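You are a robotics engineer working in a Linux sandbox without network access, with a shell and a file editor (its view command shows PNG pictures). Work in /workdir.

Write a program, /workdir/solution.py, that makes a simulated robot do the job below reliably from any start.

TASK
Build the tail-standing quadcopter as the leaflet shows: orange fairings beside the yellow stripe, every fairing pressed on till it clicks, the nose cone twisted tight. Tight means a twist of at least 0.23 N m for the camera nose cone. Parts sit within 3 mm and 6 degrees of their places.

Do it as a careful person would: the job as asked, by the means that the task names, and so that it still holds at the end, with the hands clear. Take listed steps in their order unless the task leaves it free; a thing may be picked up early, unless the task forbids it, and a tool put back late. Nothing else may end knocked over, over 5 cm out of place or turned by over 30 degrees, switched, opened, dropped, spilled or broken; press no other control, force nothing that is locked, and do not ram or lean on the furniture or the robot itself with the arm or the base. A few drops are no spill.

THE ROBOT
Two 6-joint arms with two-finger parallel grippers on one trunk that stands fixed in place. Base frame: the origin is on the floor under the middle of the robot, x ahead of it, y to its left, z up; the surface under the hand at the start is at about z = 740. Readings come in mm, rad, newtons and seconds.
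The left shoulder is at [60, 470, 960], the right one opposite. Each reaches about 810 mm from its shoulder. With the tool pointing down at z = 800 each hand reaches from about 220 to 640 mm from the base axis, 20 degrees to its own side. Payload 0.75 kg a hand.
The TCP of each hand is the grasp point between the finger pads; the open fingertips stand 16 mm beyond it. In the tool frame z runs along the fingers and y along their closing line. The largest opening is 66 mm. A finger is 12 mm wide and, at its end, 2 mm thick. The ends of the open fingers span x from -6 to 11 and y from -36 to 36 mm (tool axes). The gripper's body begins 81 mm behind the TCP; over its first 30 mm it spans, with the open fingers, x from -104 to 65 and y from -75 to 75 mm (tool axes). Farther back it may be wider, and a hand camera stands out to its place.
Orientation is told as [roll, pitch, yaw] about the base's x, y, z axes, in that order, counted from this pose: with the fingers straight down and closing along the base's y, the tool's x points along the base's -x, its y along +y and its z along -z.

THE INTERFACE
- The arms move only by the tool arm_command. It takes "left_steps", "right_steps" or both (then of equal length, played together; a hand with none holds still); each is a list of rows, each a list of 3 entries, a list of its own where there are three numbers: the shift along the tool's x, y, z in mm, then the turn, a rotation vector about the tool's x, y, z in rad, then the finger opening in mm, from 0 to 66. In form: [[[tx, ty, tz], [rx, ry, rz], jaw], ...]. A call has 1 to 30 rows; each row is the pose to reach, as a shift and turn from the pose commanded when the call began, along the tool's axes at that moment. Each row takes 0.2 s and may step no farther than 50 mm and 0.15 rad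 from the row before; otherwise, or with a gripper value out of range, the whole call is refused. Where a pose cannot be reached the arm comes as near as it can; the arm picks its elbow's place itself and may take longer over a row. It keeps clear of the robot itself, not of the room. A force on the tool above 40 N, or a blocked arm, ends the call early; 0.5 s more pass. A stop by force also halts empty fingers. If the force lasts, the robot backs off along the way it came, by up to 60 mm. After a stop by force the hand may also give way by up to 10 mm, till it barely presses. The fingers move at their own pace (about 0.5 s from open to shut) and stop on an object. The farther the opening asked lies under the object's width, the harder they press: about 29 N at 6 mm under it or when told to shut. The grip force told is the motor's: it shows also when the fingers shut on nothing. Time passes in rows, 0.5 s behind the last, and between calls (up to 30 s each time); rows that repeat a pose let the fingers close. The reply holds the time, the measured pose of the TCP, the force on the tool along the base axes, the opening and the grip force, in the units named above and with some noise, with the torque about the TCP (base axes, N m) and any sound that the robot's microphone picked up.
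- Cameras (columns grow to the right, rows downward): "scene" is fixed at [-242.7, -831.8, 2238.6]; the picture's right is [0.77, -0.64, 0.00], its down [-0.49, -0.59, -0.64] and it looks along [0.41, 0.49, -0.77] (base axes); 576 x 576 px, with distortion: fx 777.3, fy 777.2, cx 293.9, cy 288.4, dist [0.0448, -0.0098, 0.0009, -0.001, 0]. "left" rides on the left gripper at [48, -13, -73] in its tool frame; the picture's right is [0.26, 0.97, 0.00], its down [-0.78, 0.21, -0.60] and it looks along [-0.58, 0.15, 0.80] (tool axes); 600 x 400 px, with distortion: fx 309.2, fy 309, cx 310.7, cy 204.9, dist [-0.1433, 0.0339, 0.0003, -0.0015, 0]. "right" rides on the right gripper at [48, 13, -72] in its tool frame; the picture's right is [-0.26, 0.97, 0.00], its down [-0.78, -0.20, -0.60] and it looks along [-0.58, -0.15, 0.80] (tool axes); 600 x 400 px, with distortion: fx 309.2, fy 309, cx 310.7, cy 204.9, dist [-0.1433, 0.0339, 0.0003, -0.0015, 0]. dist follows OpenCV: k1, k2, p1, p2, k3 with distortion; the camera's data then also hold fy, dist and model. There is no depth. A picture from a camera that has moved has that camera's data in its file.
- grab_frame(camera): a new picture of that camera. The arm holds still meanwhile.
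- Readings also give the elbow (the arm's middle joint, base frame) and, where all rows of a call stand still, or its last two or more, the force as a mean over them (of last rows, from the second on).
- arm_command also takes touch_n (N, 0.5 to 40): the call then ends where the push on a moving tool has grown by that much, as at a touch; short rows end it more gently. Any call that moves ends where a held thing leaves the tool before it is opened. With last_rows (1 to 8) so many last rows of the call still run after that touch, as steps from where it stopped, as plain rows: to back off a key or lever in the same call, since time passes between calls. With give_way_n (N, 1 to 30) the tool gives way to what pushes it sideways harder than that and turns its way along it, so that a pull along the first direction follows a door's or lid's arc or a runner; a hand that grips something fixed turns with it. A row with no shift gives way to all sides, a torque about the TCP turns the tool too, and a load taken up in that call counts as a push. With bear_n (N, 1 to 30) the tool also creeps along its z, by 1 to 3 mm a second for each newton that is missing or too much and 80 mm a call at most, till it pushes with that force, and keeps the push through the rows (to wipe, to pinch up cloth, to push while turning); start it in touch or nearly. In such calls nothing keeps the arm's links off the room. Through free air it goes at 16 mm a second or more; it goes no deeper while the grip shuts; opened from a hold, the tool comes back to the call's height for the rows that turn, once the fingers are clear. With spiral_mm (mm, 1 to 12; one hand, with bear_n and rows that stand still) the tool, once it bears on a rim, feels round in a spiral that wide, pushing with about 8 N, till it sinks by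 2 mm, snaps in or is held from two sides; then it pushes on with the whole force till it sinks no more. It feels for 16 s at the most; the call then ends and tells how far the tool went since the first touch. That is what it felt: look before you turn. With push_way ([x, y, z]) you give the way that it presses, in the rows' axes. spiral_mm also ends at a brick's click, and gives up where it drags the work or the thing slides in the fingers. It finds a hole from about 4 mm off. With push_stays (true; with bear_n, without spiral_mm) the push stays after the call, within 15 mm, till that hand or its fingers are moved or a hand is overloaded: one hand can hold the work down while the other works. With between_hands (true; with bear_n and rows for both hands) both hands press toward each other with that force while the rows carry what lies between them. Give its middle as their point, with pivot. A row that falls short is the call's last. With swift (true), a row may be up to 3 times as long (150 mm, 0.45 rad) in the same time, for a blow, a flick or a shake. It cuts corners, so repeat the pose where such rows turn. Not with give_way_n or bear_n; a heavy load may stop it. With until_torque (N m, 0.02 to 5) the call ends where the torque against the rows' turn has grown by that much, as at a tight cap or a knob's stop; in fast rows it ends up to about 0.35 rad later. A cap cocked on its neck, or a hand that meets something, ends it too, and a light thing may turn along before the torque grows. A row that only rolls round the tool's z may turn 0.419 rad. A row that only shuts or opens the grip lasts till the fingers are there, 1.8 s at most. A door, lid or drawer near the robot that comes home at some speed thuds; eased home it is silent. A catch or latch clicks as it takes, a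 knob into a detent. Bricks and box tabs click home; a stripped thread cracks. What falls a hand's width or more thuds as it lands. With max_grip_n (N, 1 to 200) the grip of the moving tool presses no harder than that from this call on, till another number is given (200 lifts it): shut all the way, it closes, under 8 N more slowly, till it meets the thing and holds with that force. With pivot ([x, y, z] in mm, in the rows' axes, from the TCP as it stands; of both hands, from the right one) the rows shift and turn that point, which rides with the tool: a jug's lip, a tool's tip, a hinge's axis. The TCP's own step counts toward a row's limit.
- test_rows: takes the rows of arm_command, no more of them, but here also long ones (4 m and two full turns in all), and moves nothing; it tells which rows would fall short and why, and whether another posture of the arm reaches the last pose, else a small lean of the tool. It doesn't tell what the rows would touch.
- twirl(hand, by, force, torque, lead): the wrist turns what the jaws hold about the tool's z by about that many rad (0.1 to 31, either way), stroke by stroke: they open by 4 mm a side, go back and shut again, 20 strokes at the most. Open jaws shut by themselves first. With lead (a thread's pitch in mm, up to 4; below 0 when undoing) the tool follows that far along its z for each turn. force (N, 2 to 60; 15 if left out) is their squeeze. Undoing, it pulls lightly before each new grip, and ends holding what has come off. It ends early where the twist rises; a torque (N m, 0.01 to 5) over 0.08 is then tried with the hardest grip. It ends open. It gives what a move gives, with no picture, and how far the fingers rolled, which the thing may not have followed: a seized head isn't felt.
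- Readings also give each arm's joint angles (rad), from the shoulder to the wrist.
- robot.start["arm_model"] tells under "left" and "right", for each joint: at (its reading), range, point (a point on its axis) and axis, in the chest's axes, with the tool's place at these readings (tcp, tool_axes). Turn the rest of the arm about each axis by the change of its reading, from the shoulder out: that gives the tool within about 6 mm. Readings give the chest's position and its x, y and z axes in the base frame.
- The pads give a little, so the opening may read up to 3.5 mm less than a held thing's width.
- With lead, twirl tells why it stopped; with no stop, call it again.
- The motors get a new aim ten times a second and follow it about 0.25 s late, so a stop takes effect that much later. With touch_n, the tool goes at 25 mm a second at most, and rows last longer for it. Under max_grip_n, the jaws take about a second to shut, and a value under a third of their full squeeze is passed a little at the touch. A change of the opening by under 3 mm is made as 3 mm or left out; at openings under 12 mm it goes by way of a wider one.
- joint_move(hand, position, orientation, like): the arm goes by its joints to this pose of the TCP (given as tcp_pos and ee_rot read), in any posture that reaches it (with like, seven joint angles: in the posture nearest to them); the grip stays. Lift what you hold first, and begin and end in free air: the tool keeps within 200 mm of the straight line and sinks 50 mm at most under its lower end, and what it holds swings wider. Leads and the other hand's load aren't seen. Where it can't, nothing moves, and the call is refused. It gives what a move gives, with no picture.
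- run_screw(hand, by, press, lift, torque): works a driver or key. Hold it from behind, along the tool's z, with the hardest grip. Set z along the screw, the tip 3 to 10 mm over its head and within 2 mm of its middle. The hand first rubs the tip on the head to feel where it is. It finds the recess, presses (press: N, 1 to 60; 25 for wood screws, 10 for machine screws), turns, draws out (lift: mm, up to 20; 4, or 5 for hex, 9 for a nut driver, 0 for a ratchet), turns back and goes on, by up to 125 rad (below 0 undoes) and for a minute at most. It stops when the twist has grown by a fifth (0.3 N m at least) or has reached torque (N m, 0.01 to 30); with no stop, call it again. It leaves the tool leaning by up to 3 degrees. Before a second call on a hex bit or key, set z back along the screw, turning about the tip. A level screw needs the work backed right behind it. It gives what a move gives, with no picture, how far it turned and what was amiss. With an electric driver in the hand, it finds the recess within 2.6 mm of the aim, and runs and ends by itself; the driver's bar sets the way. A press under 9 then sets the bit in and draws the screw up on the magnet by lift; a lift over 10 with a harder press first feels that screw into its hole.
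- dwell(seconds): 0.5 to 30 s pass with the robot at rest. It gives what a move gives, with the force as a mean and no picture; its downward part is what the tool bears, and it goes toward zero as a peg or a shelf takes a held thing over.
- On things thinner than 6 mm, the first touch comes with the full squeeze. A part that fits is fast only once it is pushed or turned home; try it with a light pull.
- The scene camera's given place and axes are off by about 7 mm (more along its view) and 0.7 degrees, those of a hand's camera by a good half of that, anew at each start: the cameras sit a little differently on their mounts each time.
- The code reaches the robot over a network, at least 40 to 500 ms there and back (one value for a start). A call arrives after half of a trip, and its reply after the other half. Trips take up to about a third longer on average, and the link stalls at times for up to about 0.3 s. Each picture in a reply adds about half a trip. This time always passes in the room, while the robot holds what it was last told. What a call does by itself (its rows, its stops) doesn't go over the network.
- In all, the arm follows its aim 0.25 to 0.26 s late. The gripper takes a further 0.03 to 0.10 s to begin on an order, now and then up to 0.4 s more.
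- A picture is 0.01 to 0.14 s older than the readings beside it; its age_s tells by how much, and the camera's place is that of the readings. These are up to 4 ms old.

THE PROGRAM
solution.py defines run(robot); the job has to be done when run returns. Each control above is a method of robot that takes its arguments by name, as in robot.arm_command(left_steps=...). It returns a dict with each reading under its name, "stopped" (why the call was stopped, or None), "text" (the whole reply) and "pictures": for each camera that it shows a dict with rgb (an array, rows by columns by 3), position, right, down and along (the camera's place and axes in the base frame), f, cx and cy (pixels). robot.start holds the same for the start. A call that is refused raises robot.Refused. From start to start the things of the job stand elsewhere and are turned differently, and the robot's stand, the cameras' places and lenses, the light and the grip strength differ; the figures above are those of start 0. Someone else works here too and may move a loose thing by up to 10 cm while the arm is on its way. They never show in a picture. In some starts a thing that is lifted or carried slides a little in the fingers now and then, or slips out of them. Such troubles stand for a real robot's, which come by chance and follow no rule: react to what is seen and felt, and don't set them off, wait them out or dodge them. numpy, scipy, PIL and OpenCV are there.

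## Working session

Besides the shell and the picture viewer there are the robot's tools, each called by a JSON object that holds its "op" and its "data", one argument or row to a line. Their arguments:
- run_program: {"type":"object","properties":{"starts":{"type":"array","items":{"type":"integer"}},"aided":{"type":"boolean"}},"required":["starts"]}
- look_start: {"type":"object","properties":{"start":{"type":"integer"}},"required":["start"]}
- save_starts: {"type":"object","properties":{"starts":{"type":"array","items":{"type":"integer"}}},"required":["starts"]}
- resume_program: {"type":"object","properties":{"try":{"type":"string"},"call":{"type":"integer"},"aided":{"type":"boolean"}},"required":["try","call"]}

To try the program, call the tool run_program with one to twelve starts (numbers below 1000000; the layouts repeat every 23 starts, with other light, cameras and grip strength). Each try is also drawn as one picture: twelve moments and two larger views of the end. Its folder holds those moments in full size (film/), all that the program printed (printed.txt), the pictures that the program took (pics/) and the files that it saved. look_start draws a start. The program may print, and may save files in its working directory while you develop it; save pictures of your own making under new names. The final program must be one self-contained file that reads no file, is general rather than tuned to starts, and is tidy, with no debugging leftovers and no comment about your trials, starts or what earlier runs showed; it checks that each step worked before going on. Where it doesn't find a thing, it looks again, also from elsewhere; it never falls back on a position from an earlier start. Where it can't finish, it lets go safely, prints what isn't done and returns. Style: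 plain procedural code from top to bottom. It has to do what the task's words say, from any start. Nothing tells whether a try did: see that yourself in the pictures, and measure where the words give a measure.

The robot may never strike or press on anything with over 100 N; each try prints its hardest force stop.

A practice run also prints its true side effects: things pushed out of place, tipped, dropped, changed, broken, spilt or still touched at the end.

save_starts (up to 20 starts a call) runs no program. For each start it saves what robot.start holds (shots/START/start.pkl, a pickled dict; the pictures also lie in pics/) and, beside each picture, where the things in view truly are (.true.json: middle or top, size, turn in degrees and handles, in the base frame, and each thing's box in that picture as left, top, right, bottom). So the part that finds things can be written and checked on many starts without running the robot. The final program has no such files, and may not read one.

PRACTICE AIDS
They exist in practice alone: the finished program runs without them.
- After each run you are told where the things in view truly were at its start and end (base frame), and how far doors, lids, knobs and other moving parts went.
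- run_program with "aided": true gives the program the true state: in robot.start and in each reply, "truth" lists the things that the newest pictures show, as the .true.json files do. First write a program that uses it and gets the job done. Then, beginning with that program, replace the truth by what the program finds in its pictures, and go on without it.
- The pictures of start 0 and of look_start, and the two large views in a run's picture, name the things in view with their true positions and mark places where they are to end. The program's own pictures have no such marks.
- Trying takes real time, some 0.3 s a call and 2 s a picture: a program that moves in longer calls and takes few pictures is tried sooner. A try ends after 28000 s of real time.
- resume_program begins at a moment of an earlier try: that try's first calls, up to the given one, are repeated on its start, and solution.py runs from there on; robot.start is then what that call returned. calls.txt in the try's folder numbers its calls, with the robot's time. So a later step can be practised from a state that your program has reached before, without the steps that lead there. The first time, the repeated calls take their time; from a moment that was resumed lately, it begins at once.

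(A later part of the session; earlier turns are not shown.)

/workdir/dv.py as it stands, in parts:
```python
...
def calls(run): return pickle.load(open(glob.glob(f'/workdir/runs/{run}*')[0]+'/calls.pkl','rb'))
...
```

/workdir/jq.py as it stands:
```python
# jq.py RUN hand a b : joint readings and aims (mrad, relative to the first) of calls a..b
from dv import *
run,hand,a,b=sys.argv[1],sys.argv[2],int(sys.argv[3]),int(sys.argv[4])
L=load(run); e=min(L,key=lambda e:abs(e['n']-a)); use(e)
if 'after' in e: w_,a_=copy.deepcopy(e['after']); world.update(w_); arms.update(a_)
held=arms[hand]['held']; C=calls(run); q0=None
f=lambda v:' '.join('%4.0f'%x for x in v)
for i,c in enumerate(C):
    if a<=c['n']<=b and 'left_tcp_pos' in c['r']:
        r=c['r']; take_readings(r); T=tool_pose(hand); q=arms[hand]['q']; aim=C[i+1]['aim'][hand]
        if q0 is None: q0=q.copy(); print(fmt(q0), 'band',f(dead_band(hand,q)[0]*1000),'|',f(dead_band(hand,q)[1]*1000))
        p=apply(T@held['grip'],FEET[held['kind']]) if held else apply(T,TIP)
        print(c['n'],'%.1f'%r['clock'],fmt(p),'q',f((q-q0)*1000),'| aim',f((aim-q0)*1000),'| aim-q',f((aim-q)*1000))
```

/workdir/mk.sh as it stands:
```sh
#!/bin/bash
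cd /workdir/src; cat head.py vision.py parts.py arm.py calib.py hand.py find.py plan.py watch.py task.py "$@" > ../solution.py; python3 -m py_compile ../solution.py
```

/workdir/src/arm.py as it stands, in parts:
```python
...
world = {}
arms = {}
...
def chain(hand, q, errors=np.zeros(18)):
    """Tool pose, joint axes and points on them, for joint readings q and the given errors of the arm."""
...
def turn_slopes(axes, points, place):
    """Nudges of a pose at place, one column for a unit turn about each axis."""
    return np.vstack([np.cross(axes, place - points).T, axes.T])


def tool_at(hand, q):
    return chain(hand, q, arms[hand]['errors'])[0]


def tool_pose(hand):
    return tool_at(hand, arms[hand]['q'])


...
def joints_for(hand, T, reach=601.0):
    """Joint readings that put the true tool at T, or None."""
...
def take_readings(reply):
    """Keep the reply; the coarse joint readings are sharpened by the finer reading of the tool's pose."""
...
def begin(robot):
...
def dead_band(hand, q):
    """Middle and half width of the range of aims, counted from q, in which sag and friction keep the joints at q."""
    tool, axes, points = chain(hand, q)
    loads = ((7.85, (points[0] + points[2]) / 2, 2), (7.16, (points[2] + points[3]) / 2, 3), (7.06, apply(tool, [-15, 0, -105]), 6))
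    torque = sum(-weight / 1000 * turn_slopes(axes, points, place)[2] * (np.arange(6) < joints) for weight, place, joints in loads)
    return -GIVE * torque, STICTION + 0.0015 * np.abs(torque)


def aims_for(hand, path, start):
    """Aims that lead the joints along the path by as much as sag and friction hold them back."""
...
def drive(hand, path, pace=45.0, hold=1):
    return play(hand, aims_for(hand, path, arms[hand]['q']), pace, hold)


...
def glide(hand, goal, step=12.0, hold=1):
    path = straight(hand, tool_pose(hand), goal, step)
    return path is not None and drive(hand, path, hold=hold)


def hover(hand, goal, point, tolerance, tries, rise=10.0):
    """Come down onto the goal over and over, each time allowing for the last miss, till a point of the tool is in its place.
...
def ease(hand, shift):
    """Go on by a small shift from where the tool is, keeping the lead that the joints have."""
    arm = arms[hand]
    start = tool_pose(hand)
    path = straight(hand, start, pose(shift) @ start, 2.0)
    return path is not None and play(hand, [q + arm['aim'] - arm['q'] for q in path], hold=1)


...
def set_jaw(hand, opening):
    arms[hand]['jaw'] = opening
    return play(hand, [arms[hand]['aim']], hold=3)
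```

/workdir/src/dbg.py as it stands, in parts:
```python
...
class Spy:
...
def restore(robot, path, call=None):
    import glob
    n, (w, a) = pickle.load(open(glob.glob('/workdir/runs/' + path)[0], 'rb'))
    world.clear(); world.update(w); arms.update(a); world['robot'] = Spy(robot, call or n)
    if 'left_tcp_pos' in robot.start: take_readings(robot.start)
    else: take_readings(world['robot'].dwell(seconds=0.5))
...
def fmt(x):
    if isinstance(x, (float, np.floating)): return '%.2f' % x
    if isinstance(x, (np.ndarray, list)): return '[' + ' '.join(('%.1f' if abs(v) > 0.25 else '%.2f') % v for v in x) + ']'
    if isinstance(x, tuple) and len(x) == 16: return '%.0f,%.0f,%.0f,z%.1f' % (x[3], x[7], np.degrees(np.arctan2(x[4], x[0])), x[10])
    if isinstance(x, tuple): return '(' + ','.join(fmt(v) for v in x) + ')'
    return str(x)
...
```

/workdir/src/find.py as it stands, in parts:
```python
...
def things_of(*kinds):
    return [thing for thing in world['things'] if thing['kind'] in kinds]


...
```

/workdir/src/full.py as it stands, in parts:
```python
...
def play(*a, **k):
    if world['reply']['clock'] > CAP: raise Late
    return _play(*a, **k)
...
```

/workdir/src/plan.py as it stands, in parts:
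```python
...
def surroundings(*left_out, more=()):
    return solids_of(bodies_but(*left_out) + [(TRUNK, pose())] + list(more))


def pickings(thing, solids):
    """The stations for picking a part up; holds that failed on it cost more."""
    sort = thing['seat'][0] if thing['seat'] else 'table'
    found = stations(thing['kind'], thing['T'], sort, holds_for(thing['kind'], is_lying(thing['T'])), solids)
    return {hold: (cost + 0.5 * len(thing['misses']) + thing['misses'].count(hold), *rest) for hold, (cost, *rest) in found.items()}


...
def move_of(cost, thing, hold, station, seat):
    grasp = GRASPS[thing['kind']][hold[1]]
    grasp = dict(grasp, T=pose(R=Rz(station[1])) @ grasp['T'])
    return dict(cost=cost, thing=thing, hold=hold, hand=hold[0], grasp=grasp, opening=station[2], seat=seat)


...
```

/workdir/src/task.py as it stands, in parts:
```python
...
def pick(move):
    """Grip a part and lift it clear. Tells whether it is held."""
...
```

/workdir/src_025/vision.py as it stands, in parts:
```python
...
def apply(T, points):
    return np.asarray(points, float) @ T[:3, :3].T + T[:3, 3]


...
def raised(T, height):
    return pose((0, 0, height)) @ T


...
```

```bash
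cd /workdir && python3 jq.py 026_start46 left 107 146 | cut -c1-150; python3 jq.py 026_start46 right 238 249 | cut -c1-150
```

```text
[-0.8 0.9 0.7 -0.03 0.9 -0.02] band   -0  -26  -11   -0   -4    0 |    4   16    8    2    3    4
108 243.3 [542.5 -15.6 886.6] q    0    0    0    0    0    0 | aim    5  -19   -8   -7  -13   11 | aim-q    5  -19   -8   -7  -13   11
109 245.7 [542.0 -14.0 873.7] q    1   -4   50   -4  -45    9 | aim   -2  -16   33   -8  -41   12 | aim-q   -4  -12  -17   -4    4    3
110 248.0 [542.6 -16.4 880.0] q   -1   -1   26   -0  -30    3 | aim   -3  -17   31   -8  -42   12 | aim-q   -2  -17    6   -8  -11    9
111 250.3 [540.3 -15.6 876.4] q   -1   -7   47   -4  -40    3 | aim   -2  -18   33   -8  -39   12 | aim-q   -1  -12  -14   -4    0    9
112 252.7 [543.6 -15.0 879.6] q    1   -3   31    1  -33    2 | aim   -1  -20   31   -7  -41   12 | aim-q   -2  -17    0   -8   -7   11
113 255.0 [543.4 -14.0 881.9] q    2   -9   34    2  -31    2 | aim   -2  -21   32   -8  -39   12 | aim-q   -3  -12   -2  -10   -8   10
114 257.3 [541.1 -15.7 877.2] q   -1   -6   43   -2  -40    4 | aim   -3  -18   32   -8  -40   12 | aim-q   -2  -12  -11   -6   -0    8
115 259.6 [542.3 -15.6 878.5] q    0   -4   37   -4  -37    8 | aim   -2  -20   32   -8  -40   12 | aim-q   -2  -16   -5   -4   -4    5
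116 261.6 [542.5 -16.2 872.0] q    0    1   49   -5  -56    9 | aim   -2  -16   50   -8  -63   13 | aim-q   -2  -17    2   -3   -7    4
117 263.5 [545.1 -18.6 870.4] q    0   -0   64   -5  -91   10 | aim   -2  -11   68   -9  -85   14 | aim-q   -2  -11    4   -4    5    4
119 265.4 [544.7 -18.6 879.0] q    0   -4   42   -7  -63   11 | aim    0  -47   22   -3  -64    9 | aim-q   -0  -44  -20    5   -1   -2
120 266.6 [542.5 -16.3 885.4] q    6  -22   54  -32  -52   24 | aim   10  -64   46  -34  -53   30 | aim-q    3  -42   -8   -2   -1    6
121 268.9 [544.3 -15.8 875.7] q    8  -11   65  -30  -73   30 | aim    2  -28   68  -35  -85   32 | aim-q   -5  -17    4   -5  -12    2
122 271.2 [542.5 -17.9 877.9] q    5  -16   69  -34  -77   29 | aim    1  -31   68  -35  -84   32 | aim-q   -4  -15   -1   -2   -7    3
123 273.6 [541.6 -15.8 874.1] q    5  -13   71  -28  -70   23 | aim    2  -31   68  -35  -83   32 | aim-q   -3  -18   -3   -7  -14    9
124 275.9 [545.8 -17.5 881.6] q    8  -10   47  -32  -65   29 | aim    2  -32   65  -35  -87   32 | aim-q   -6  -22   18   -3  -22    3
125 278.2 [543.3 -17.3 878.5] q    6  -13   62  -36  -71   33 | aim    1  -31   68  -35  -83   32 | aim-q   -5  -18    6    0  -13   -1
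126 280.2 [543.0 -17.1 871.4] q    6  -13   85  -37  -96   35 | aim    1  -27   86  -37 -106   34 | aim-q   -5  -13    0    1  -10   -2
127 282.1 [545.4 -19.4 870.4] q    6  -12   94  -39 -124   38 | aim    1  -21  102  -38 -127   36 | aim-q   -5   -9    8    0   -4   -2
129 284.0 [545.0 -19.1 878.8] q    6  -15   69  -35  -91   37 | aim    6  -60   54  -35  -98   31 | aim-q    1  -45  -16   -0   -7   -5
130 285.1 [542.1 -17.4 883.9] q    6  -31   80  -41  -79   36 | aim   10  -79   83  -40  -89   31 | aim-q    4  -48    3    1   -9   -5
131 287.5 [542.3 -16.9 874.5] q    4  -32  116  -33 -120   34 | aim    3  -42  103  -41 -120   41 | aim-q   -1  -10  -13   -9    0    7
132 289.8 [544.3 -16.3 874.8] q    8  -24   99  -35 -108   31 | aim    3  -44  101  -41 -121   41 | aim-q   -4  -20    2   -6  -13   10
133 292.2 [543.5 -17.6 875.4] q    6  -28  106  -39 -116   37 | aim    2  -47  101  -42 -120   41 | aim-q   -4  -20   -5   -2   -3    4
134 294.5 [543.8 -18.1 880.6] q    4  -34  102  -30 -113   26 | aim    2  -51  101  -41 -118   41 | aim-q   -2  -17   -1  -12   -5   15
135 296.8 [542.4 -16.4 876.7] q    6  -36  115  -38 -116   34 | aim    3  -49  103  -41 -117   41 | aim-q   -4  -14  -13   -4   -1    8
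136 299.2 [545.1 -16.2 882.7] q    8  -39  105  -32 -112   33 | aim    3  -49  100  -41 -119   41 | aim-q   -5  -10   -5   -9   -7    8
137 301.5 [542.3 -16.6 879.0] q    6  -44  126  -37 -125   35 | aim    1  -46  101  -42 -120   41 | aim-q   -5   -3  -25   -5    5    6
138 303.8 [543.9 -18.5 878.3] q    4  -29  101  -30 -115   27 | aim    1  -44   99  -42 -123   41 | aim-q   -3  -14   -2  -12   -8   14
139 305.8 [542.9 -19.3 870.3] q    4  -27  124  -39 -143   36 | aim    1  -38  115  -43 -145   43 | aim-q   -3  -11   -9   -4   -2    7
140 307.7 [545.2 -21.8 870.6] q    4  -27  130  -42 -168   40 | aim    1  -32  130  -45 -166   45 | aim-q   -3   -5   -1   -3    2    5
142 309.6 [545.2 -21.2 877.7] q    4  -26  102  -39 -134   39 | aim    4  -75   92  -38 -144   33 | aim-q   -0  -49  -11    1  -10   -6
143 310.7 [543.1 -18.0 884.4] q    5  -35   91  -37  -96   35 | aim   10  -79   66  -35  -89   31 | aim-q    5  -44  -24    1    7   -4
144 313.1 [544.1 -16.5 876.0] q    7  -28  104  -33 -112   31 | aim    3  -43  103  -41 -120   41 | aim-q   -4  -14   -0   -9   -8   11
145 315.4 [543.3 -17.2 876.6] q    6  -30  105  -35 -113   32 | aim    2  -45  103  -41 -119   41 | aim-q   -4  -15   -2   -6   -7    9
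146 317.7 [543.3 -17.5 877.5] q    6  -29  101  -36 -110   31 | aim    2  -46  103  -41 -119   41 | aim-q   -4  -17    2   -6   -9   10
[0.8 0.8 0.9 0.02 1.2 -0.01] band   -0  -24  -11    0   -3   -0 |    4   15    8    2    2    4
239 508.2 [516.7 -14.9 889.8] q    0    0    0    0    0    0 | aim    1  -13   -9   -0   -3    3 | aim-q    1  -13   -9   -0   -3    3
240 510.6 [514.2 -17.1 876.9] q    0    7   26    1  -17   -2 | aim    5   -9   30    4  -30   -5 | aim-q    4  -15    4    3  -13   -3
241 512.9 [514.8 -16.4 879.1] q   -0    1   32    2  -25   -6 | aim    5  -10   29    4  -30   -5 | aim-q    6  -11   -3    2   -5    1
242 515.2 [513.2 -15.2 877.7] q    3   -0   39    2  -31   -0 | aim    6  -11   29    4  -29   -5 | aim-q    3  -10   -9    2    2   -5
243 517.6 [512.9 -16.2 878.2] q    3   -1   37    0  -25    5 | aim    5  -12   29    4  -29   -5 | aim-q    2  -11   -8    4   -3  -10
244 519.9 [514.6 -17.1 878.3] q   -0   -5   47    1  -37   -4 | aim    4  -12   28    4  -30   -5 | aim-q    5   -7  -19    2    7   -1
245 522.2 [514.7 -15.5 879.9] q    3    2   28   -5  -23    6 | aim    5  -12   28    4  -30   -5 | aim-q    2  -14   -0    9   -7  -11
246 524.5 [512.6 -14.6 878.7] q    4   -1   37    2  -29    2 | aim    5  -12   29    4  -29   -5 | aim-q    1  -11   -8    1    0   -7
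247 526.9 [513.4 -15.6 879.6] q    1    2   27    5  -18    1 | aim    3  -13   29    3  -29   -5 | aim-q    2  -15    2   -2  -11   -6
248 528.8 [513.4 -15.2 872.6] q    2    4   47    6  -43   -2 | aim    3   -8   48    3  -52   -5 | aim-q    2  -13    1   -3   -9   -3
249 530.8 [513.8 -14.6 866.2] q    2    9   60    6  -64   -2 | aim    3   -3   65    3  -75   -5 | aim-q    2  -12    5   -3  -11   -3
```

```bash
cd /workdir && ls runs/026_start46 | head -40 | tr '\n' ' '; cat src/e23.py; grep -m3 CP runs/026_start46/notes.txt; cat > src/e32.py <<'EOF'


@guarded
def run(robot):
    restore(robot, '026_start46/cp_52.pkl')
    R = world['robot']; Z = [0, 0, 0]
    thing = things_of('battery')[0]
    picking = pickings(thing, surroundings(thing)); hold = min(picking, key=picking.get)
    move = move_of(0, thing, hold, picking[hold], None); h = move['hand']
    def test(name, calls, count=8, **kw):
        Q, P = [], []
        for k in range(count + 1):
            for rows in calls(k):
                take_readings(R.arm_command(**{h + '_steps': rows}, **kw))
            Q.append(arms[h]['q'].copy()); P.append(tool_pose(h)[:3, 3])
        print(name, 'sd', fmt(np.std(Q[1:], 0) * 1000), 'pos', fmt(np.std(P[1:], 0)), 'w', arms[h]['width'], world['reply'][h + '_grasp_force'], 't', world['reply']['clock'])
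    def peck(j, n=2, d=8.0): return lambda k: [[[[0, 0, -d * s], Z, j] for s in (0.5, 1, 1, 0.6, 0.3, 0.1)] + [[Z, Z, j]] * n]
    def still(j): return lambda k: [[[Z, Z, j]] * 4]
    print(pick(move), h)
    glide(h, raised(tool_pose(h), 40))
    test('still0', still(0)); test('peck0', peck(0))
    test('still20', still(20.5)); test('peck20', peck(20.5))
    test('peck24', peck(24))
    test('peck0 max', peck(0), max_grip_n=20)
    test('peck0 200', peck(0), max_grip_n=200)
    test('peck0 touch', peck(0), touch_n=35)
    test('peck0 give', peck(0), give_way_n=29)
    test('peck0 swift', peck(0), swift=True)
    test('peck0 12', peck(0, 12))
EOF
./mk.sh dbg.py e32.py
```

```text
calls.pkl calls.txt cp_160.pkl cp_180.pkl cp_207.pkl cp_226.pkl cp_260.pkl cp_269.pkl cp_304.pkl cp_330.pkl cp_360.pkl cp_386.pkl cp_411.pkl cp_429.pkl cp_471.pkl cp_498.pkl cp_52.pkl cp_610.pkl cp_635.pkl cp_668.pkl cp_69.pkl cp_694.pkl cp_717.pkl cp_97.pkl film film.png log.pkl notes.txt pics printed.txt solution.py @guarded
def run(robot):
    restore(robot, '022_start0/cp_0.pkl')
    for i, (kind, seat) in list(enumerate(steps()))[1:4]:
        ok = fill(kind, seat); print(kind, seat, ok, world['robot'].n)
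        if not ok: break
        world['filled'].append(seat)
        take_readings(world['robot'].dwell(seconds=0.5)); checkpoint(str(i))
52 CP 14 open 131.10
69 CP 14 open 160.80
97 CP 13 open 222.70
```

{"op": "resume_program", "data": {
  "try": "026_start46",
  "call": 52
}}

```text
start 46: the program ran to its end; ended at 391 s after 111 calls; force stops 0; side effects: ts pack is still touched; picture: runs/029_start46/film.png
truly, at the start (base frame, mm): wing middle [564.0, 131.0, 772.0], turned 19.0 degrees; wing motor middle [451.0, -175.0, 771.0], turned -38.0 degrees; wing middle [473.0, 229.0, 772.0], turned -7.0 degrees; wing motor middle [418.0, -218.0, 771.0], turned -38.0 degrees; wing middle [404.0, 320.0, 772.0], turned -17.0 degrees; wing motor middle [385.0, -260.0, 771.0], turned -38.0 degrees; wing middle [532.0, 406.0, 772.0], turned -8.0 degrees; blue battery middle [682.0, -196.0, 777.0], turned -67.0 degrees; white fairing middle [612.0, -233.0, 761.0], turned 1.0 degrees; white fairing middle [625.0, -387.0, 761.0], turned -30.0 degrees; orange fairing middle [551.0, -174.0, 761.0], turned 14.0 degrees; orange fairing middle [546.0, -271.0, 761.0], turned 6.0 degrees; camera nose cone middle [686.0, -299.0, 778.0], turned -77.0 degrees; striped fuselage middle [525.0, 0.0, 812.0], turned -90.0 degrees; motor stand middle [402.0, -239.0, 759.0], turned -128.0 degrees
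truly, at the end (base frame, mm): wing middle [564.0, 131.0, 772.0], turned 19.0 degrees; wing motor middle [451.0, -175.0, 771.0], turned -38.0 degrees; wing middle [473.0, 229.0, 772.0], turned -7.0 degrees; wing motor middle [418.0, -218.0, 771.0], turned -38.0 degrees; wing middle [404.0, 320.0, 772.0], turned -17.0 degrees; wing motor middle [385.0, -260.0, 771.0], turned -38.0 degrees; wing middle [532.0, 406.0, 772.0], turned -8.0 degrees; wing motor middle [352.0, -303.0, 771.0], turned -38.0 degrees; blue battery middle [683.0, -196.0, 845.0], turned -66.0 degrees; white fairing middle [612.0, -233.0, 761.0], turned 1.0 degrees; white fairing middle [625.0, -387.0, 761.0], turned -30.0 degrees; orange fairing middle [551.0, -174.0, 761.0], turned 14.0 degrees; orange fairing middle [546.0, -271.0, 761.0], turned 6.0 degrees; camera nose cone middle [686.0, -299.0, 778.0], turned -77.0 degrees; striped fuselage middle [525.0, 0.0, 812.0], turned -90.0 degrees; leaflet middle [769.0, 76.0, 873.0], turned -92.0 degrees
True right
still0 sd [0.11 1.5 2.6 1.6 1.8 0.3] pos [0.3 0.3 1.7] w 26.6 32.7 t 169.8
peck0 sd [0.20 0.13 2.4 0.09 1.6 0.15] pos [0.3 0.16 0.8] w 26.6 32.6 t 191.0
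still20 sd [0.13 0.4 0.3 0.3 0.3 0.18] pos [0.08 0.05 0.23] w 26.6 33.1 t 205.6
peck20 sd [0.08 0.4 2.6 0.04 1.3 0.23] pos [0.4 0.16 0.8] w 26.6 32.8 t 226.6
peck24 sd [0.3 1.2 3.7 0.3 1.9 0.21] pos [0.5 0.23 0.9] w 27.0 17.1 t 247.5
peck0 max sd [0.18 0.20 2.5 0.3 1.3 0.24] pos [0.5 0.17 1.0] w 27.0 17.8 t 268.5
peck0 200 sd [0.18 1.4 4.4 0.16 1.7 0.22] pos [0.6 0.25 1.6] w 26.6 31.8 t 289.5
peck0 touch sd [0.15 0.3 2.8 0.06 1.4 0.3] pos [0.4 0.22 1.0] w 26.6 32.4 t 310.4
peck0 give sd [0.10 0.3 2.3 0.04 0.8 0.23] pos [0.4 0.11 0.8] w 26.6 32.3 t 331.4
peck0 swift sd [0.20 0.8 1.6 0.04 0.7 0.22] pos [0.3 0.3 1.1] w 26.6 32.4 t 352.3
peck0 12 sd [0.17 0.9 3.0 0.04 1.5 0.23] pos [0.4 0.15 1.1] w 26.6 32.1 t 391.3
real 343 {'arm_command': 243, 'grab_frame': 2}
```

```bash
cd /workdir && cat > src/e31.py <<'EOF'


@guarded
def run(robot):
    begin(Spy(robot)); R = world['robot']; h = 'right'
    q = np.array([-0.3, 0.8, 0.7, 0.3, 0.95, -0.3])
    drive(h, [arms[h]['q'] - [0, 0.15, 0, 0, 0, 0], q * [1, 0.6, 1, 1, 1, 1], q]); q = arms[h]['q'].copy()
    Z = [0, 0, 0]; S = {}
    def test(name, act, count=8):
        Q, P = [], []
        for k in range(count + 1):
            act(k)
            Q.append(arms[h]['q'].copy()); P.append(tool_pose(h)[:3, 3])
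        d = lambda X: np.sqrt((np.diff(X[1:], axis=0) ** 2).mean(0) / 2)
        print(name, 'sd', fmt(d(Q) * 1000), 'pos', fmt(d(P)), 'mean', fmt((np.mean(Q, 0) - q) * 1000), 't', world['reply']['clock'])
    def rows(*calls):
        def act(k):
            for c in calls: take_readings(R.arm_command(right_steps=c))
        return act
    def peck(shares, d=(0, 0, -8.0), r=Z, j=66): return [[list(np.multiply(d, s)), list(np.multiply(r, s)), j] for s in shares]
    slow, fast = (0.5, 1, 1, 0.6, 0.3, 0.1, 0, 0), (1, 1, 0.6, 0.35, 0.15, 0, 0)
    test('plain', rows(peck(slow)))
    test('rot.02', rows(peck(slow, r=[0, 0.02, 0])))
    test('rot.08', rows(peck(fast, r=[0, 0.08, 0])))
    test('big', rows(peck(fast, d=[15, 0, -25])))
    test('mid', rows(peck(fast, d=[6, 0, -10])))
    test('jaw+peck', rows([[Z, Z, 46]], [[Z, Z, 66]], peck(slow)))
    goal = tool_pose(h)
    over, under = (joints_for(h, raised(goal, z), 604.5) for z in (10, -8))
    back = np.where(under > q, -1, 1) * np.maximum(np.abs(over - q), [0.005, 0.005, 0.006, 0.012, 0.012, 0.012])
    aims = aims_for(h, [q + share * back for share in (1, 0.6, 0.35, 0.15, 0)], q)
    test('hover', lambda k: play(h, aims[:1] + aims, hold=2))
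    test('hover slow', lambda k: play(h, aims[:1] + aims, 3.0, hold=2))
    test('hover 8', lambda k: play(h, aims[:1] + aims, 8.0, hold=2))
    test('hover tail', lambda k: (play(h, aims[:1] + aims[:2], hold=0), play(h, aims[2:], 2.0, hold=2)))
EOF
./mk.sh dbg.py e31.py
```

```text
(no output)
```

{"op": "run_program", "data": {
  "starts": [0]
}}

```text
start 0: the program ran to its end; ended at 320 s after 128 calls; force stops 0; side effects: none; picture: runs/030_start0/film.png
truly, at the start (base frame, mm): wing middle [564.0, 131.0, 772.0], turned 19.0 degrees; wing motor middle [451.0, -175.0, 771.0], turned -38.0 degrees; wing middle [473.0, 229.0, 772.0], turned -7.0 degrees; wing motor middle [418.0, -218.0, 771.0], turned -38.0 degrees; wing middle [404.0, 320.0, 772.0], turned -17.0 degrees; wing motor middle [385.0, -260.0, 771.0], turned -38.0 degrees; wing middle [532.0, 406.0, 772.0], turned -8.0 degrees; wing motor middle [352.0, -303.0, 771.0], turned -38.0 degrees; blue battery middle [682.0, -196.0, 777.0], turned -67.0 degrees; white fairing middle [612.0, -233.0, 761.0], turned 1.0 degrees; white fairing middle [625.0, -387.0, 761.0], turned -30.0 degrees; orange fairing middle [551.0, -174.0, 761.0], turned 14.0 degrees; orange fairing middle [546.0, -271.0, 761.0], turned 6.0 degrees; camera nose cone middle [686.0, -299.0, 778.0], turned -77.0 degrees; motor stand middle [402.0, -239.0, 759.0], turned -128.0 degrees; striped fuselage middle [525.0, 0.0, 812.0], turned -90.0 degrees
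truly, at the end (base frame, mm): wing middle [564.0, 131.0, 772.0], turned 19.0 degrees; wing motor middle [451.0, -175.0, 771.0], turned -38.0 degrees; wing middle [473.0, 229.0, 772.0], turned -7.0 degrees; wing motor middle [418.0, -218.0, 771.0], turned -38.0 degrees; wing middle [404.0, 320.0, 772.0], turned -17.0 degrees; wing motor middle [385.0, -260.0, 771.0], turned -38.0 degrees; wing middle [532.0, 406.0, 772.0], turned -8.0 degrees; wing motor middle [352.0, -303.0, 771.0], turned -38.0 degrees; blue battery middle [682.0, -196.0, 777.0], turned -67.0 degrees; white fairing middle [612.0, -233.0, 761.0], turned 1.0 degrees; white fairing middle [625.0, -387.0, 761.0], turned -30.0 degrees; orange fairing middle [551.0, -174.0, 761.0], turned 14.0 degrees; orange fairing middle [546.0, -271.0, 761.0], turned 6.0 degrees; camera nose cone middle [686.0, -299.0, 778.0], turned -77.0 degrees; striped fuselage middle [525.0, 0.0, 812.0], turned -90.0 degrees; motor stand middle [402.0, -239.0, 759.0], turned -128.0 degrees
plain sd [0.12 1.4 3.9 0.8 1.7 0.7] pos [0.3 0.13 1.0] mean [0.5 13.4 -3.2 3.1 6.3 -2.9] t 25.4
rot.02 sd [0.13 0.6 6.3 1.7 4.1 2.9] pos [0.3 0.3 2.2] mean [1.2 15.7 -14.3 -3.8 10.7 4.9] t 44.8
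rot.08 sd [0.20 1.8 4.5 3.2 4.3 3.8] pos [0.23 0.4 0.23] mean [2.2 42.9 -16.9 -5.8 8.7 6.4] t 62.5
big sd [0.7 3.0 4.8 0.8 1.4 1.2] pos [0.5 0.5 0.3] mean [-1.9 11.1 -2.4 2.7 6.4 -6.5] t 80.1
mid sd [0.10 0.6 1.6 0.6 0.9 0.4] pos [0.08 0.12 0.4] mean [-1.1 12.2 -4.9 1.8 7.2 -5.4] t 97.7
jaw+peck sd [0.3 1.3 5.5 1.1 3.5 1.2] pos [0.3 0.21 1.3] mean [0.5 12.6 -3.4 -1.0 6.0 -1.8] t 138.9
hover sd [0.6 3.5 6.7 1.9 5.0 2.0] pos [0.3 0.3 0.6] mean [-1.4 0.4 5.0 1.0 -4.4 -1.2] t 160.2
hover slow sd [0.7 3.2 3.7 2.6 4.7 2.1] pos [0.4 0.4 1.9] mean [-1.6 0.3 5.5 1.8 -1.3 -3.8] t 244.7
hover 8 sd [0.6 2.5 5.5 2.9 3.6 2.0] pos [0.4 0.4 1.5] mean [-3.0 -2.8 8.5 4.4 -4.7 -3.7] t 282.2
hover tail sd [0.8 5.6 7.5 3.3 8.7 3.1] pos [0.5 0.3 2.4] mean [-2.3 -0.9 10.0 2.5 -2.0 -4.0] t 319.8
real 251 {'joint_move': 0, 'arm_command': 250}
```

```bash
cd /workdir && cat > src/e32.py <<'EOF'


@guarded
def run(robot):
    restore(robot, '026_start46/cp_52.pkl')
    R = world['robot']; Z = [0, 0, 0]
    thing = things_of('battery')[0]
    picking = pickings(thing, surroundings(thing)); hold = min(picking, key=picking.get)
    move = move_of(0, thing, hold, picking[hold], None); h = move['hand']
    pick(move); glide(h, raised(tool_pose(h), 90))
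    q = np.array([-0.1, 0.75, 0.7, 0.3, 0.95, -0.3])
    drive(h, [q]); q = arms[h]['q'].copy()
    def test(name, act, count=8):
        Q, P = [], []
        for k in range(count + 1):
            act(k)
            Q.append(arms[h]['q'].copy()); P.append(tool_pose(h)[:3, 3])
        d = lambda X: np.sqrt((np.diff(X[1:], axis=0) ** 2).mean(0) / 2)
        print(name, 'sd', fmt(d(Q) * 1000), 'pos', fmt(d(P)), 'mean', fmt((np.mean(Q, 0) - q) * 1000), 'w', arms[h]['width'])
    def rows(*calls):
        def act(k):
            for c in calls: take_readings(R.arm_command(right_steps=c))
        return act
    def peck(shares, d=(0, 0, -8.0), r=Z, j=66): return [[list(np.multiply(d, s)), list(np.multiply(r, s)), j] for s in shares]
    slow, fast = (0.5, 1, 1, 0.6, 0.3, 0.1, 0, 0), (1, 1, 0.6, 0.35, 0.15, 0, 0)
    goal = tool_pose(h)
    over, under = (joints_for(h, raised(goal, z), 604.5) for z in (10, -8))
    back = np.where(under > q, -1, 1) * np.maximum(np.abs(over - q), [0.005, 0.005, 0.006, 0.012, 0.012, 0.012])
    aims = aims_for(h, [q + share * back for share in (1, 0.6, 0.35, 0.15, 0)], q)
    up = goal[2, :3]
    for j in (0, 20.5):
        set_jaw(h, j)
        test(f'hover {j}', lambda k: play(h, aims[:1] + aims, hold=2))
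        test(f'up16 {j}', rows(peck(fast, d=16 * up, j=j)))
        test(f'up26 {j}', rows(peck(fast, d=26 * up, j=j)))
        test(f'rot {j}', rows(peck(fast, d=16 * up, r=[0, 0.02, 0], j=j)))
EOF
./mk.sh dbg.py e32.py
```

```text
(no output)
```

{"op": "resume_program", "data": {
  "try": "026_start46",
  "call": 52
}}

```text
start 46: the program ran to its end; ended at 319 s after 87 calls; force stops 0; side effects: ts pack is still touched; picture: runs/031_start46/film.png
truly, at the start (base frame, mm): wing middle [564.0, 131.0, 772.0], turned 19.0 degrees; wing motor middle [451.0, -175.0, 771.0], turned -38.0 degrees; wing middle [473.0, 229.0, 772.0], turned -7.0 degrees; wing motor middle [418.0, -218.0, 771.0], turned -38.0 degrees; wing middle [404.0, 320.0, 772.0], turned -17.0 degrees; wing motor middle [385.0, -260.0, 771.0], turned -38.0 degrees; wing middle [532.0, 406.0, 772.0], turned -8.0 degrees; blue battery middle [682.0, -196.0, 777.0], turned -67.0 degrees; white fairing middle [612.0, -233.0, 761.0], turned 1.0 degrees; white fairing middle [625.0, -387.0, 761.0], turned -30.0 degrees; orange fairing middle [551.0, -174.0, 761.0], turned 14.0 degrees; orange fairing middle [546.0, -271.0, 761.0], turned 6.0 degrees; camera nose cone middle [686.0, -299.0, 778.0], turned -77.0 degrees; striped fuselage middle [525.0, 0.0, 812.0], turned -90.0 degrees; motor stand middle [402.0, -239.0, 759.0], turned -128.0 degrees
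truly, at the end (base frame, mm): wing middle [564.0, 131.0, 772.0], turned 19.0 degrees; wing motor middle [451.0, -175.0, 771.0], turned -38.0 degrees; wing middle [473.0, 229.0, 772.0], turned -7.0 degrees; wing motor middle [418.0, -218.0, 771.0], turned -38.0 degrees; wing middle [404.0, 320.0, 772.0], turned -17.0 degrees; wing motor middle [385.0, -260.0, 771.0], turned -38.0 degrees; wing middle [532.0, 406.0, 772.0], turned -8.0 degrees; wing motor middle [352.0, -303.0, 771.0], turned -38.0 degrees; blue battery middle [749.0, -492.0, 1002.0], turned -82.0 degrees; white fairing middle [612.0, -233.0, 761.0], turned 1.0 degrees; white fairing middle [625.0, -387.0, 761.0], turned -30.0 degrees; orange fairing middle [551.0, -174.0, 761.0], turned 14.0 degrees; orange fairing middle [546.0, -271.0, 761.0], turned 6.0 degrees; camera nose cone middle [686.0, -299.0, 778.0], turned -77.0 degrees
hover 0 sd [1.1 2.5 9.9 3.7 9.1 3.7] pos [0.5 0.5 3.7] mean [0.9 2.7 -3.4 -0.5 6.7 -0.5] w 26.6
up16 0 sd [0.19 0.5 8.2 1.1 3.8 1.5] pos [0.3 0.11 2.9] mean [-1.0 -0.22 -1.8 -2.5 3.2 1.7] w 26.6
up26 0 sd [0.14 1.8 5.4 0.9 2.3 1.5] pos [0.3 0.12 1.5] mean [-2.1 2.9 0.22 -2.4 2.6 1.5] w 26.6
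rot 0 sd [0.19 2.5 4.3 1.5 2.4 2.7] pos [0.4 0.21 0.7] mean [-2.6 8.4 -7.4 -4.9 9.3 4.0] w 26.6
hover 20.5 sd [0.8 3.2 11.9 3.7 8.7 3.0] pos [0.4 0.3 2.8] mean [0.9 5.6 -6.8 -2.0 7.9 0.4] w 26.6
up16 20.5 sd [0.20 0.6 8.7 1.4 3.7 1.8] pos [0.4 0.23 3.1] mean [-0.9 -1.5 1.9 -1.2 1.6 -0.8] w 26.6
up26 20.5 sd [0.23 0.6 3.8 0.4 2.3 0.5] pos [0.07 0.15 1.6] mean [-2.1 1.0 0.4 -2.1 2.1 0.10] w 26.6
rot 20.5 sd [0.10 4.5 9.6 2.1 6.2 2.9] pos [0.5 0.21 0.5] mean [-2.6 6.9 -1.6 -3.2 4.0 0.6] w 26.6
real 173 {'arm_command': 170, 'grab_frame': 2}
```

```bash
cd /workdir && cat r4.py | head -30; for d in runs/026_start*; do echo -n "$d: "; grep "fitted (slot" $d/notes.txt | awk '{gsub(/\]/,"",$NF); printf "%s %s  ", $3, $NF}'; echo; done; python3 r4.py 026 | cut -c1-170 | head -50
```

```text
import glob,os,re,sys
for d in sorted(glob.glob('runs/%s_start*'%sys.argv[1])):
    out=None; yaw=None
    for l in open(d+'/notes.txt'):
        p=l.replace('[',' ').replace(']',' ').split()
        if p[1]=='MOVE': hand=p[3][0]+p[6][:2]
        if p[1]=='seated' and p[2]=='wing': yaw=p[7]
        if p[1:3]==['ring','off']:
            if out is None: out='%s %s %s yaw %s:'%(d[14:],p[0],hand,yaw); first=abs(float(p[3]))
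            out+=' '+p[3][:4]
        if out and p[1:3]==['held','up']: out+=' UP%s'%p[5]
        if out and (p[1]=='release' or p[1]=='set'):
            if first>2 or 'UP' in out: print(out,p[1],p[2])
            out=None
runs/026_start46: (slot,0) -0.00  (slot,3) -0.00  (slot,1) 0.01  (slot,2) 0.01  
runs/026_start47: (slot,0) 0.00  (slot,3) 0.00  (slot,1) -0.00  (slot,2) 0.00  
runs/026_start49: (slot,0) 0.00  (slot,3) 0.00  (slot,1) -0.00  (slot,2) 0.00  
runs/026_start50: (slot,0) -0.06  (slot,3) -0.00  (slot,1) -0.00  (slot,2) 0.00  
runs/026_start56: (slot,0) -0.01  (slot,3) -0.01  (slot,1) 0.00  (slot,2) -0.01  
runs/026_start58: (slot,0) -0.02  (slot,3) -0.01  (slot,1) 0.01  (slot,2) 0.00  
runs/026_start60: (slot,0) -0.00  (slot,3) -0.02  (slot,1) 0.00  (slot,2) 0.00  
runs/026_start62: (slot,0) -0.01  (slot,3) 0.00  (slot,1) -0.00  (slot,2) 0.00  
runs/026_start63: (slot,0) -0.00  (slot,3) 0.01  (slot,1) 0.00  (slot,2) 0.00  
runs/026_start64: (slot,0) 0.00  (slot,3) 0.00  (slot,1) 0.00  (slot,2) -0.00  
46 378 r40 yaw -0.02: 1.04 UP9.5 0.13 release (ring,1)
49 382 l62 yaw 0.06: 4.25 2.13 -0.3 UP13.0 -1.2 -1.0 UP12.5 -1.2 -1.0 UP12.2 set aside
49 401 l62 yaw 0.06: 4.48 2.98 -0.4 UP14.6 -2.7 -1.5 -0.1 UP14.2 0.20 UP13.9 set aside
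49 535 l56 yaw 0.05: 3.39 1.64 1.11 -0.5 release (ring,0)
49 594 r12 yaw 0.02: 2.16 2.44 0.59 UP11.0 0.94 UP4.3 0.91 UP4.0 set aside
50 294 r40 yaw 0.03: 2.23 -0.0 UP5.5 -0.7 release (ring,3)
56 368 r40 yaw -0.06: -3.0 -3.4 -2.6 0.08 UP12.2 1.11 1.09 UP11.5 2.13 1.98 1.96 1.08 UP11.4 set aside
56 419 r46 yaw -0.07: -4.9 -4.6 -3.2 -1.3 UP11.7 1.01 UP11.0 1.36 1.43 1.36 0.89 UP10.1 set aside
56 466 r46 yaw -0.06: -3.4 -3.9 -3.0 -1.9 UP10.4 0.56 UP10.0 1.45 1.50 1.51 1.32 UP10.3 set aside
56 494 r46 yaw -0.07: -3.8 -0.9 release (ring,3)
56 564 r40 yaw 0.04: 4.47 4.03 2.90 2.11 UP10.1 -0.6 UP10.0 -0.8 UP9.9 set aside
56 615 r46 yaw 0.03: 6.48 4.48 1.38 0.35 release (ring,1)
60 305 r40 yaw -0.05: -3.2 -3.5 -2.2 -0.6 UP10.9 0.84 UP10.8 1.03 UP10.7 set aside
62 322 r46 yaw 0.00: -2.0 -2.4 -0.1 UP10.8 1.75 1.60 -2.2 -2.2 release (ring,3)
63 333 r12 yaw 0.01: 2.22 2.74 1.12 -0.2 UP10.9 -1.1 -1.8 0.68 release (ring,1)
64 303 r40 yaw 0.01: 0.10 UP10.0 0.20 release (ring,3)
64 356 r12 yaw -0.00: 2.19 2.31 1.92 0.88 release (ring,2)
```

```bash
cd /workdir && for s in 56 49 60; do echo == $s; grep -e "seated wing" -e "MOVE" -e probe -e hover runs/026_start$s/notes.txt | awk '/MOVE motor/{m=1} m' | awk '/MOVE/{printf "\n%s %s %s %s %s:", $1,$3,$4,$5,$7; next} /seated/{gsub(/\]/,"",$8); printf " Y%s(%s)", $8,$9; next} /hover/{printf " h%s",$3; next} {printf " P%s%s%s", $5,","$6,","$7}' | head -8 | cut -c1-420; echo; done
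```

```text
== 56

266 motor right (ring,2) 12.00: h1 Y-0.01(0.70) h7 Y-0.02(0.75) P[0.05,0.19,17.1]
293 motor left (ring,0) 56.00: h2 Y-0.01(0.59) h2 Y-0.00(0.68) P[-0.00,0.05,15.2]
319 motor right (ring,3) 40.00: h4 Y-0.00(0.61) h8 Y-0.04(0.55) P[0.21,6.1,24.1] h8 Y-0.06(0.52) P[-0.5,3.6,23.7] h8 Y-0.06(0.60) P[0.11,0.6,17.7] Y-0.02(0.60) h4 Y-0.01(0.66) P[0.6,-0.14,16.0]
398 motor right (ring,3) 46.00: h1 Y-0.05(0.63) h8 Y-0.07(0.54) P[0.3,0.07,17.7] Y-0.06(0.60) h8 Y-0.06(0.63) P[-2.0,2.1,24.2] h8 Y-0.05(0.55) P[0.5,1.0,22.7] h4 Y-0.06(0.56) P[0.05,0.7,16.6] Y-0.06(0.65) h8 Y-0.07(0.57) P[0.3,0.5,16.8]
502 motor right (ring,1) 40.00: h2 Y-0.01(0.50) h3 Y0.01(0.64) P[0.6,-5.3,24.0] h8 Y0.01(0.65) P[-0.18,-3.0,23.9] h8 Y0.01(0.61) P[1.2,-4.1,23.9] h8 Y0.03(0.64) P[-0.11,-1.1,22.1] h3 Y0.04(0.75) P[0.3,-0.4,15.0] Y0.02(0.60) h6 Y0.00(0.66) P[-0.5,0.11,16.3]
595 motor right (ring,1) 46.00: h4 Y0.03(0.55) h4 P[1.3,2.3,14.1]
626 motor right (ring,2) 12.00: h4 Y-0.00(0.69) h8 P[-0.12,1.0,17.7]

== 49

315 motor right (ring,1) 12.00: h1 Y-0.00(0.77) h5 P[-0.19,-1.5,17.0]
341 motor left (ring,0) 62.00: h3 Y-0.01(0.54) h6 Y0.03(0.80) P[-0.3,-5.5,23.9] h8 Y0.05(0.73) P[-0.09,-1.6,22.7] h3 Y0.06(0.69) P[0.5,-0.6,16.8] Y0.06(0.54) h2 Y0.06(0.73) P[-0.07,-0.6,15.9] Y0.05(0.52)
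423 motor left (table,295,-125,90,z0.1) 105.00: h4
443 motor right (stand,3) 56.00: h2 h5 P[0.00,-1.2,14.5]
470 motor right (ring,1) 12.00: h3 Y0.02(0.64) h4 P[0.7,-1.1,24.0] h7 P[-0.5,0.18,16.1]
509 motor left (ring,0) 56.00: h4 Y0.05(0.61) h8 Y0.05(0.66) P[0.7,-0.6,15.4]
544 motor right (ring,3) 33.00: h4 Y-0.02(0.74) h8 Y-0.01(0.58) P[-0.5,0.01,12.7]

== 60

249 motor left (ring,0) 51.00: h3 Y0.02(0.65) h2 Y0.02(0.60) P[0.4,-0.6,16.0]
275 motor right (ring,3) 40.00: h2 Y-0.01(0.67) h8 Y-0.05(0.60) P[-0.3,5.9,24.4] h2 Y-0.05(0.62) P[0.4,0.4,17.1] h2 Y-0.03(0.58) P[-0.5,2.0,24.0] h7 P[0.20,0.8,16.3]
340 motor right (ring,3) 46.00: h2 Y-0.04(0.67) h7 Y-0.04(0.62) P[0.24,0.16,17.1]
369 motor right (ring,1) 40.00: h2 Y-0.00(0.56) h8 Y0.01(0.70) P[0.4,0.3,15.5]
398 motor right (ring,2) 12.00: h3 Y-0.01(0.68) h3 Y-0.01(0.74) P[-0.9,0.4,16.4]
423 white right (table,295,-60,0,z1.0) 12.00: h1
440 white left (cap,0) 51.00: h2 h6 P[0.4,0.5,4.7] h8 P[2.6,1.7,6.0] h2 P[-0.10,0.22,1.1]
```

```bash
cd /workdir && cat > src/e31.py <<'EOF'


@guarded
def run(robot):
    begin(Spy(robot)); R = world['robot']; h = 'right'; arm = arms[h]
    q0 = np.array([-0.3, 0.8, 0.7, 0.3, 0.95, -0.3]); P = np.array([20, 0, 35.0])
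    drive(h, [arm['q'] - [0, 0.15, 0, 0, 0, 0], q0 * [1, 0.6, 1, 1, 1, 1], q0])
    foot = lambda q=None: apply(tool_at(h, arm['q'] if q is None else q), P)
    for q0 in (q0, np.array([-0.3, 0.55, 1.3, -0.5, 0.9, 0.5])):
        drive(h, [q0 - [0, 0.1, 0, 0, 0, 0], q0]); goal = tool_at(h, q0); target = apply(goal, P)
        for k in range(5):
            hover(h, goal, P, 0.5, 1); out = [fmt(foot() - target)]
            # freeze the joints, then servo with the wrist
            middle, half = dead_band(h, arm['q'])
            for i in range(5):
                miss = foot() - target
                if np.hypot(*miss[:2]) < 0.25: break
                tool, axes, points = chain(h, arm['q'])
                J = turn_slopes(axes, points, foot())[:2, 3:5]
                dq = np.zeros(6); dq[3:5] = -np.linalg.solve(J, miss[:2])
                aim = arm['aim'].copy()
                if i == 0: aim[0] = arm['q'][0]
                for j in (3, 4):
                    if abs(dq[j]) > 0.0008:
                        lead = aim[j] - arm['q'][j] - middle[j]
                        aim[j] += dq[j] * 0.8 + (np.sign(dq[j]) * 0.004 if i and np.sign(dq[j]) != last[j] else 0)
                last = np.sign(dq)
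                play(h, [aim], hold=1); out.append(fmt((foot() - target)[:2]))
            a, qa = foot(), arm['q'].copy()
            for i in range(2):
                play(h, [arm['aim'] + [0, 0.004 * s, 0, 0, 0, 0] for s in (1, 2, 3)], hold=1)
                qq = qa.copy(); qq[1] = arm['q'][1]
                out.append('| dz %.1f off %s' % ((foot() - a)[2], fmt((foot() - foot(qq))[:2])))
            print(' '.join(out))
        for k in range(5):
            hover(h, goal, P, 0.5, 1); a = foot(); out = []
            for i in range(2):
                ease(h, (0, 0, -8)); out.append(fmt(foot() - a))
            print('ease', ' '.join(out))
EOF
./mk.sh dbg.py e31.py
```

```text
(no output)
```

{"op": "run_program", "data": {
  "starts": [0]
}}

```text
start 0: the program ran to its end; ended at 148 s after 96 calls; force stops 0; side effects: none; picture: runs/032_start0/film.png
truly, at the start (base frame, mm): wing middle [564.0, 131.0, 772.0], turned 19.0 degrees; wing motor middle [451.0, -175.0, 771.0], turned -38.0 degrees; wing middle [473.0, 229.0, 772.0], turned -7.0 degrees; wing motor middle [418.0, -218.0, 771.0], turned -38.0 degrees; wing middle [404.0, 320.0, 772.0], turned -17.0 degrees; wing motor middle [385.0, -260.0, 771.0], turned -38.0 degrees; wing middle [532.0, 406.0, 772.0], turned -8.0 degrees; wing motor middle [352.0, -303.0, 771.0], turned -38.0 degrees; blue battery middle [682.0, -196.0, 777.0], turned -67.0 degrees; white fairing middle [612.0, -233.0, 761.0], turned 1.0 degrees; white fairing middle [625.0, -387.0, 761.0], turned -30.0 degrees; orange fairing middle [551.0, -174.0, 761.0], turned 14.0 degrees; orange fairing middle [546.0, -271.0, 761.0], turned 6.0 degrees; camera nose cone middle [686.0, -299.0, 778.0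], turned -77.0 degrees; motor stand middle [402.0, -239.0, 759.0], turned -128.0 degrees; striped fuselage middle [525.0, 0.0, 812.0], turned -90.0 degrees
truly, at the end (base frame, mm): wing middle [564.0, 131.0, 772.0], turned 19.0 degrees; wing motor middle [451.0, -175.0, 771.0], turned -38.0 degrees; wing middle [473.0, 229.0, 772.0], turned -7.0 degrees; wing motor middle [418.0, -218.0, 771.0], turned -38.0 degrees; wing middle [404.0, 320.0, 772.0], turned -17.0 degrees; wing motor middle [385.0, -260.0, 771.0], turned -38.0 degrees; wing middle [532.0, 406.0, 772.0], turned -8.0 degrees; wing motor middle [352.0, -303.0, 771.0], turned -38.0 degrees; blue battery middle [682.0, -196.0, 777.0], turned -67.0 degrees; white fairing middle [612.0, -233.0, 761.0], turned 1.0 degrees; white fairing middle [625.0, -387.0, 761.0], turned -30.0 degrees; orange fairing middle [551.0, -174.0, 761.0], turned 14.0 degrees; orange fairing middle [546.0, -271.0, 761.0], turned 6.0 degrees; camera nose cone middle [686.0, -299.0, 778.0], turned -77.0 degrees; striped fuselage middle [525.0, 0.0, 812.0], turned -90.0 degrees; scrap tray middle [545.0, -980.0, 752.0], turned -90.0 degrees
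[-0.01 0.10 -0.4] | dz -3.4 off [-0.3 -0.4] | dz -4.3 off [0.06 0.8]
[0.4 0.6 -1.5] [0.3 0.5] [0.18 0.5] [-0.6 -1.9] [-0.06 0.03] | dz 0.5 off [-0.3 -0.18] | dz 0.1 off [-1.3 1.2]
[0.22 0.3 -1.4] [0.24 0.22] [0.23 0.22] [-1.6 -1.4] [0.8 0.5] [0.6 0.8] | dz -2.2 off [-0.5 -0.9] | dz -2.5 off [-1.2 -1.5]
[0.6 0.4 0.6] [0.23 0.21] [0.19 0.22] [0.10 0.22] | dz -3.9 off [-1.4 1.5] | dz -5.3 off [-0.7 1.3]
[0.19 0.5 -1.3] [0.19 0.4] [0.19 0.3] [0.4 0.4] [-1.7 -0.5] [-0.3 -1.0] | dz 0.3 off [1.7 -0.3] | dz 0.6 off [2.8 0.4]
ease [0.5 -0.3 -7.6] [-0.5 -1.8 -16.6]
ease [0.20 -0.16 -4.6] [-0.22 -0.19 -13.3]
ease [0.6 -0.24 -6.6] [-0.09 -0.4 -16.9]
ease [0.8 -0.5 -6.7] [0.14 -0.6 -16.4]
ease [0.03 -0.6 -7.6] [-0.5 -0.6 -15.7]
[0.3 0.3 -1.3] [-0.4 0.7] [0.8 0.23] [-1.4 -0.5] [-1.0 -0.6] [1.9 0.9] | dz -4.0 off [-1.1 -0.5] | dz -10.8 off [-0.7 -0.5]
[0.5 0.9 -0.6] [0.4 0.7] [0.08 0.13] | dz -5.9 off [-0.6 0.02] | dz -16.7 off [-2.6 -0.12]
[0.3 0.9 -0.5] [-0.10 0.03] | dz -7.7 off [-0.4 0.3] | dz -14.4 off [-1.0 0.21]
[0.07 0.7 0.09] [0.04 0.6] [-0.20 0.15] | dz -5.6 off [-0.4 -0.5] | dz -16.1 off [-1.6 -0.5]
[0.03 0.4 0.09] [-0.25 0.5] [-0.7 0.4] [0.20 -0.6] [-0.5 -0.22] [-1.0 0.16] | dz -7.1 off [-0.3 1.6] | dz -12.7 off [0.08 1.3]
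ease [-0.5 -0.4 -8.1] [-0.24 -0.6 -16.2]
ease [-0.7 0.00 -8.7] [0.4 -0.5 -16.2]
ease [-0.01 -0.3 -8.1] [-0.6 -0.3 -16.7]
ease [0.8 -0.8 -7.2] [-0.04 -0.5 -16.1]
ease [-0.4 0.16 -7.8] [-0.5 -0.23 -15.7]
real 124 {'joint_move': 0, 'arm_command': 123}
```

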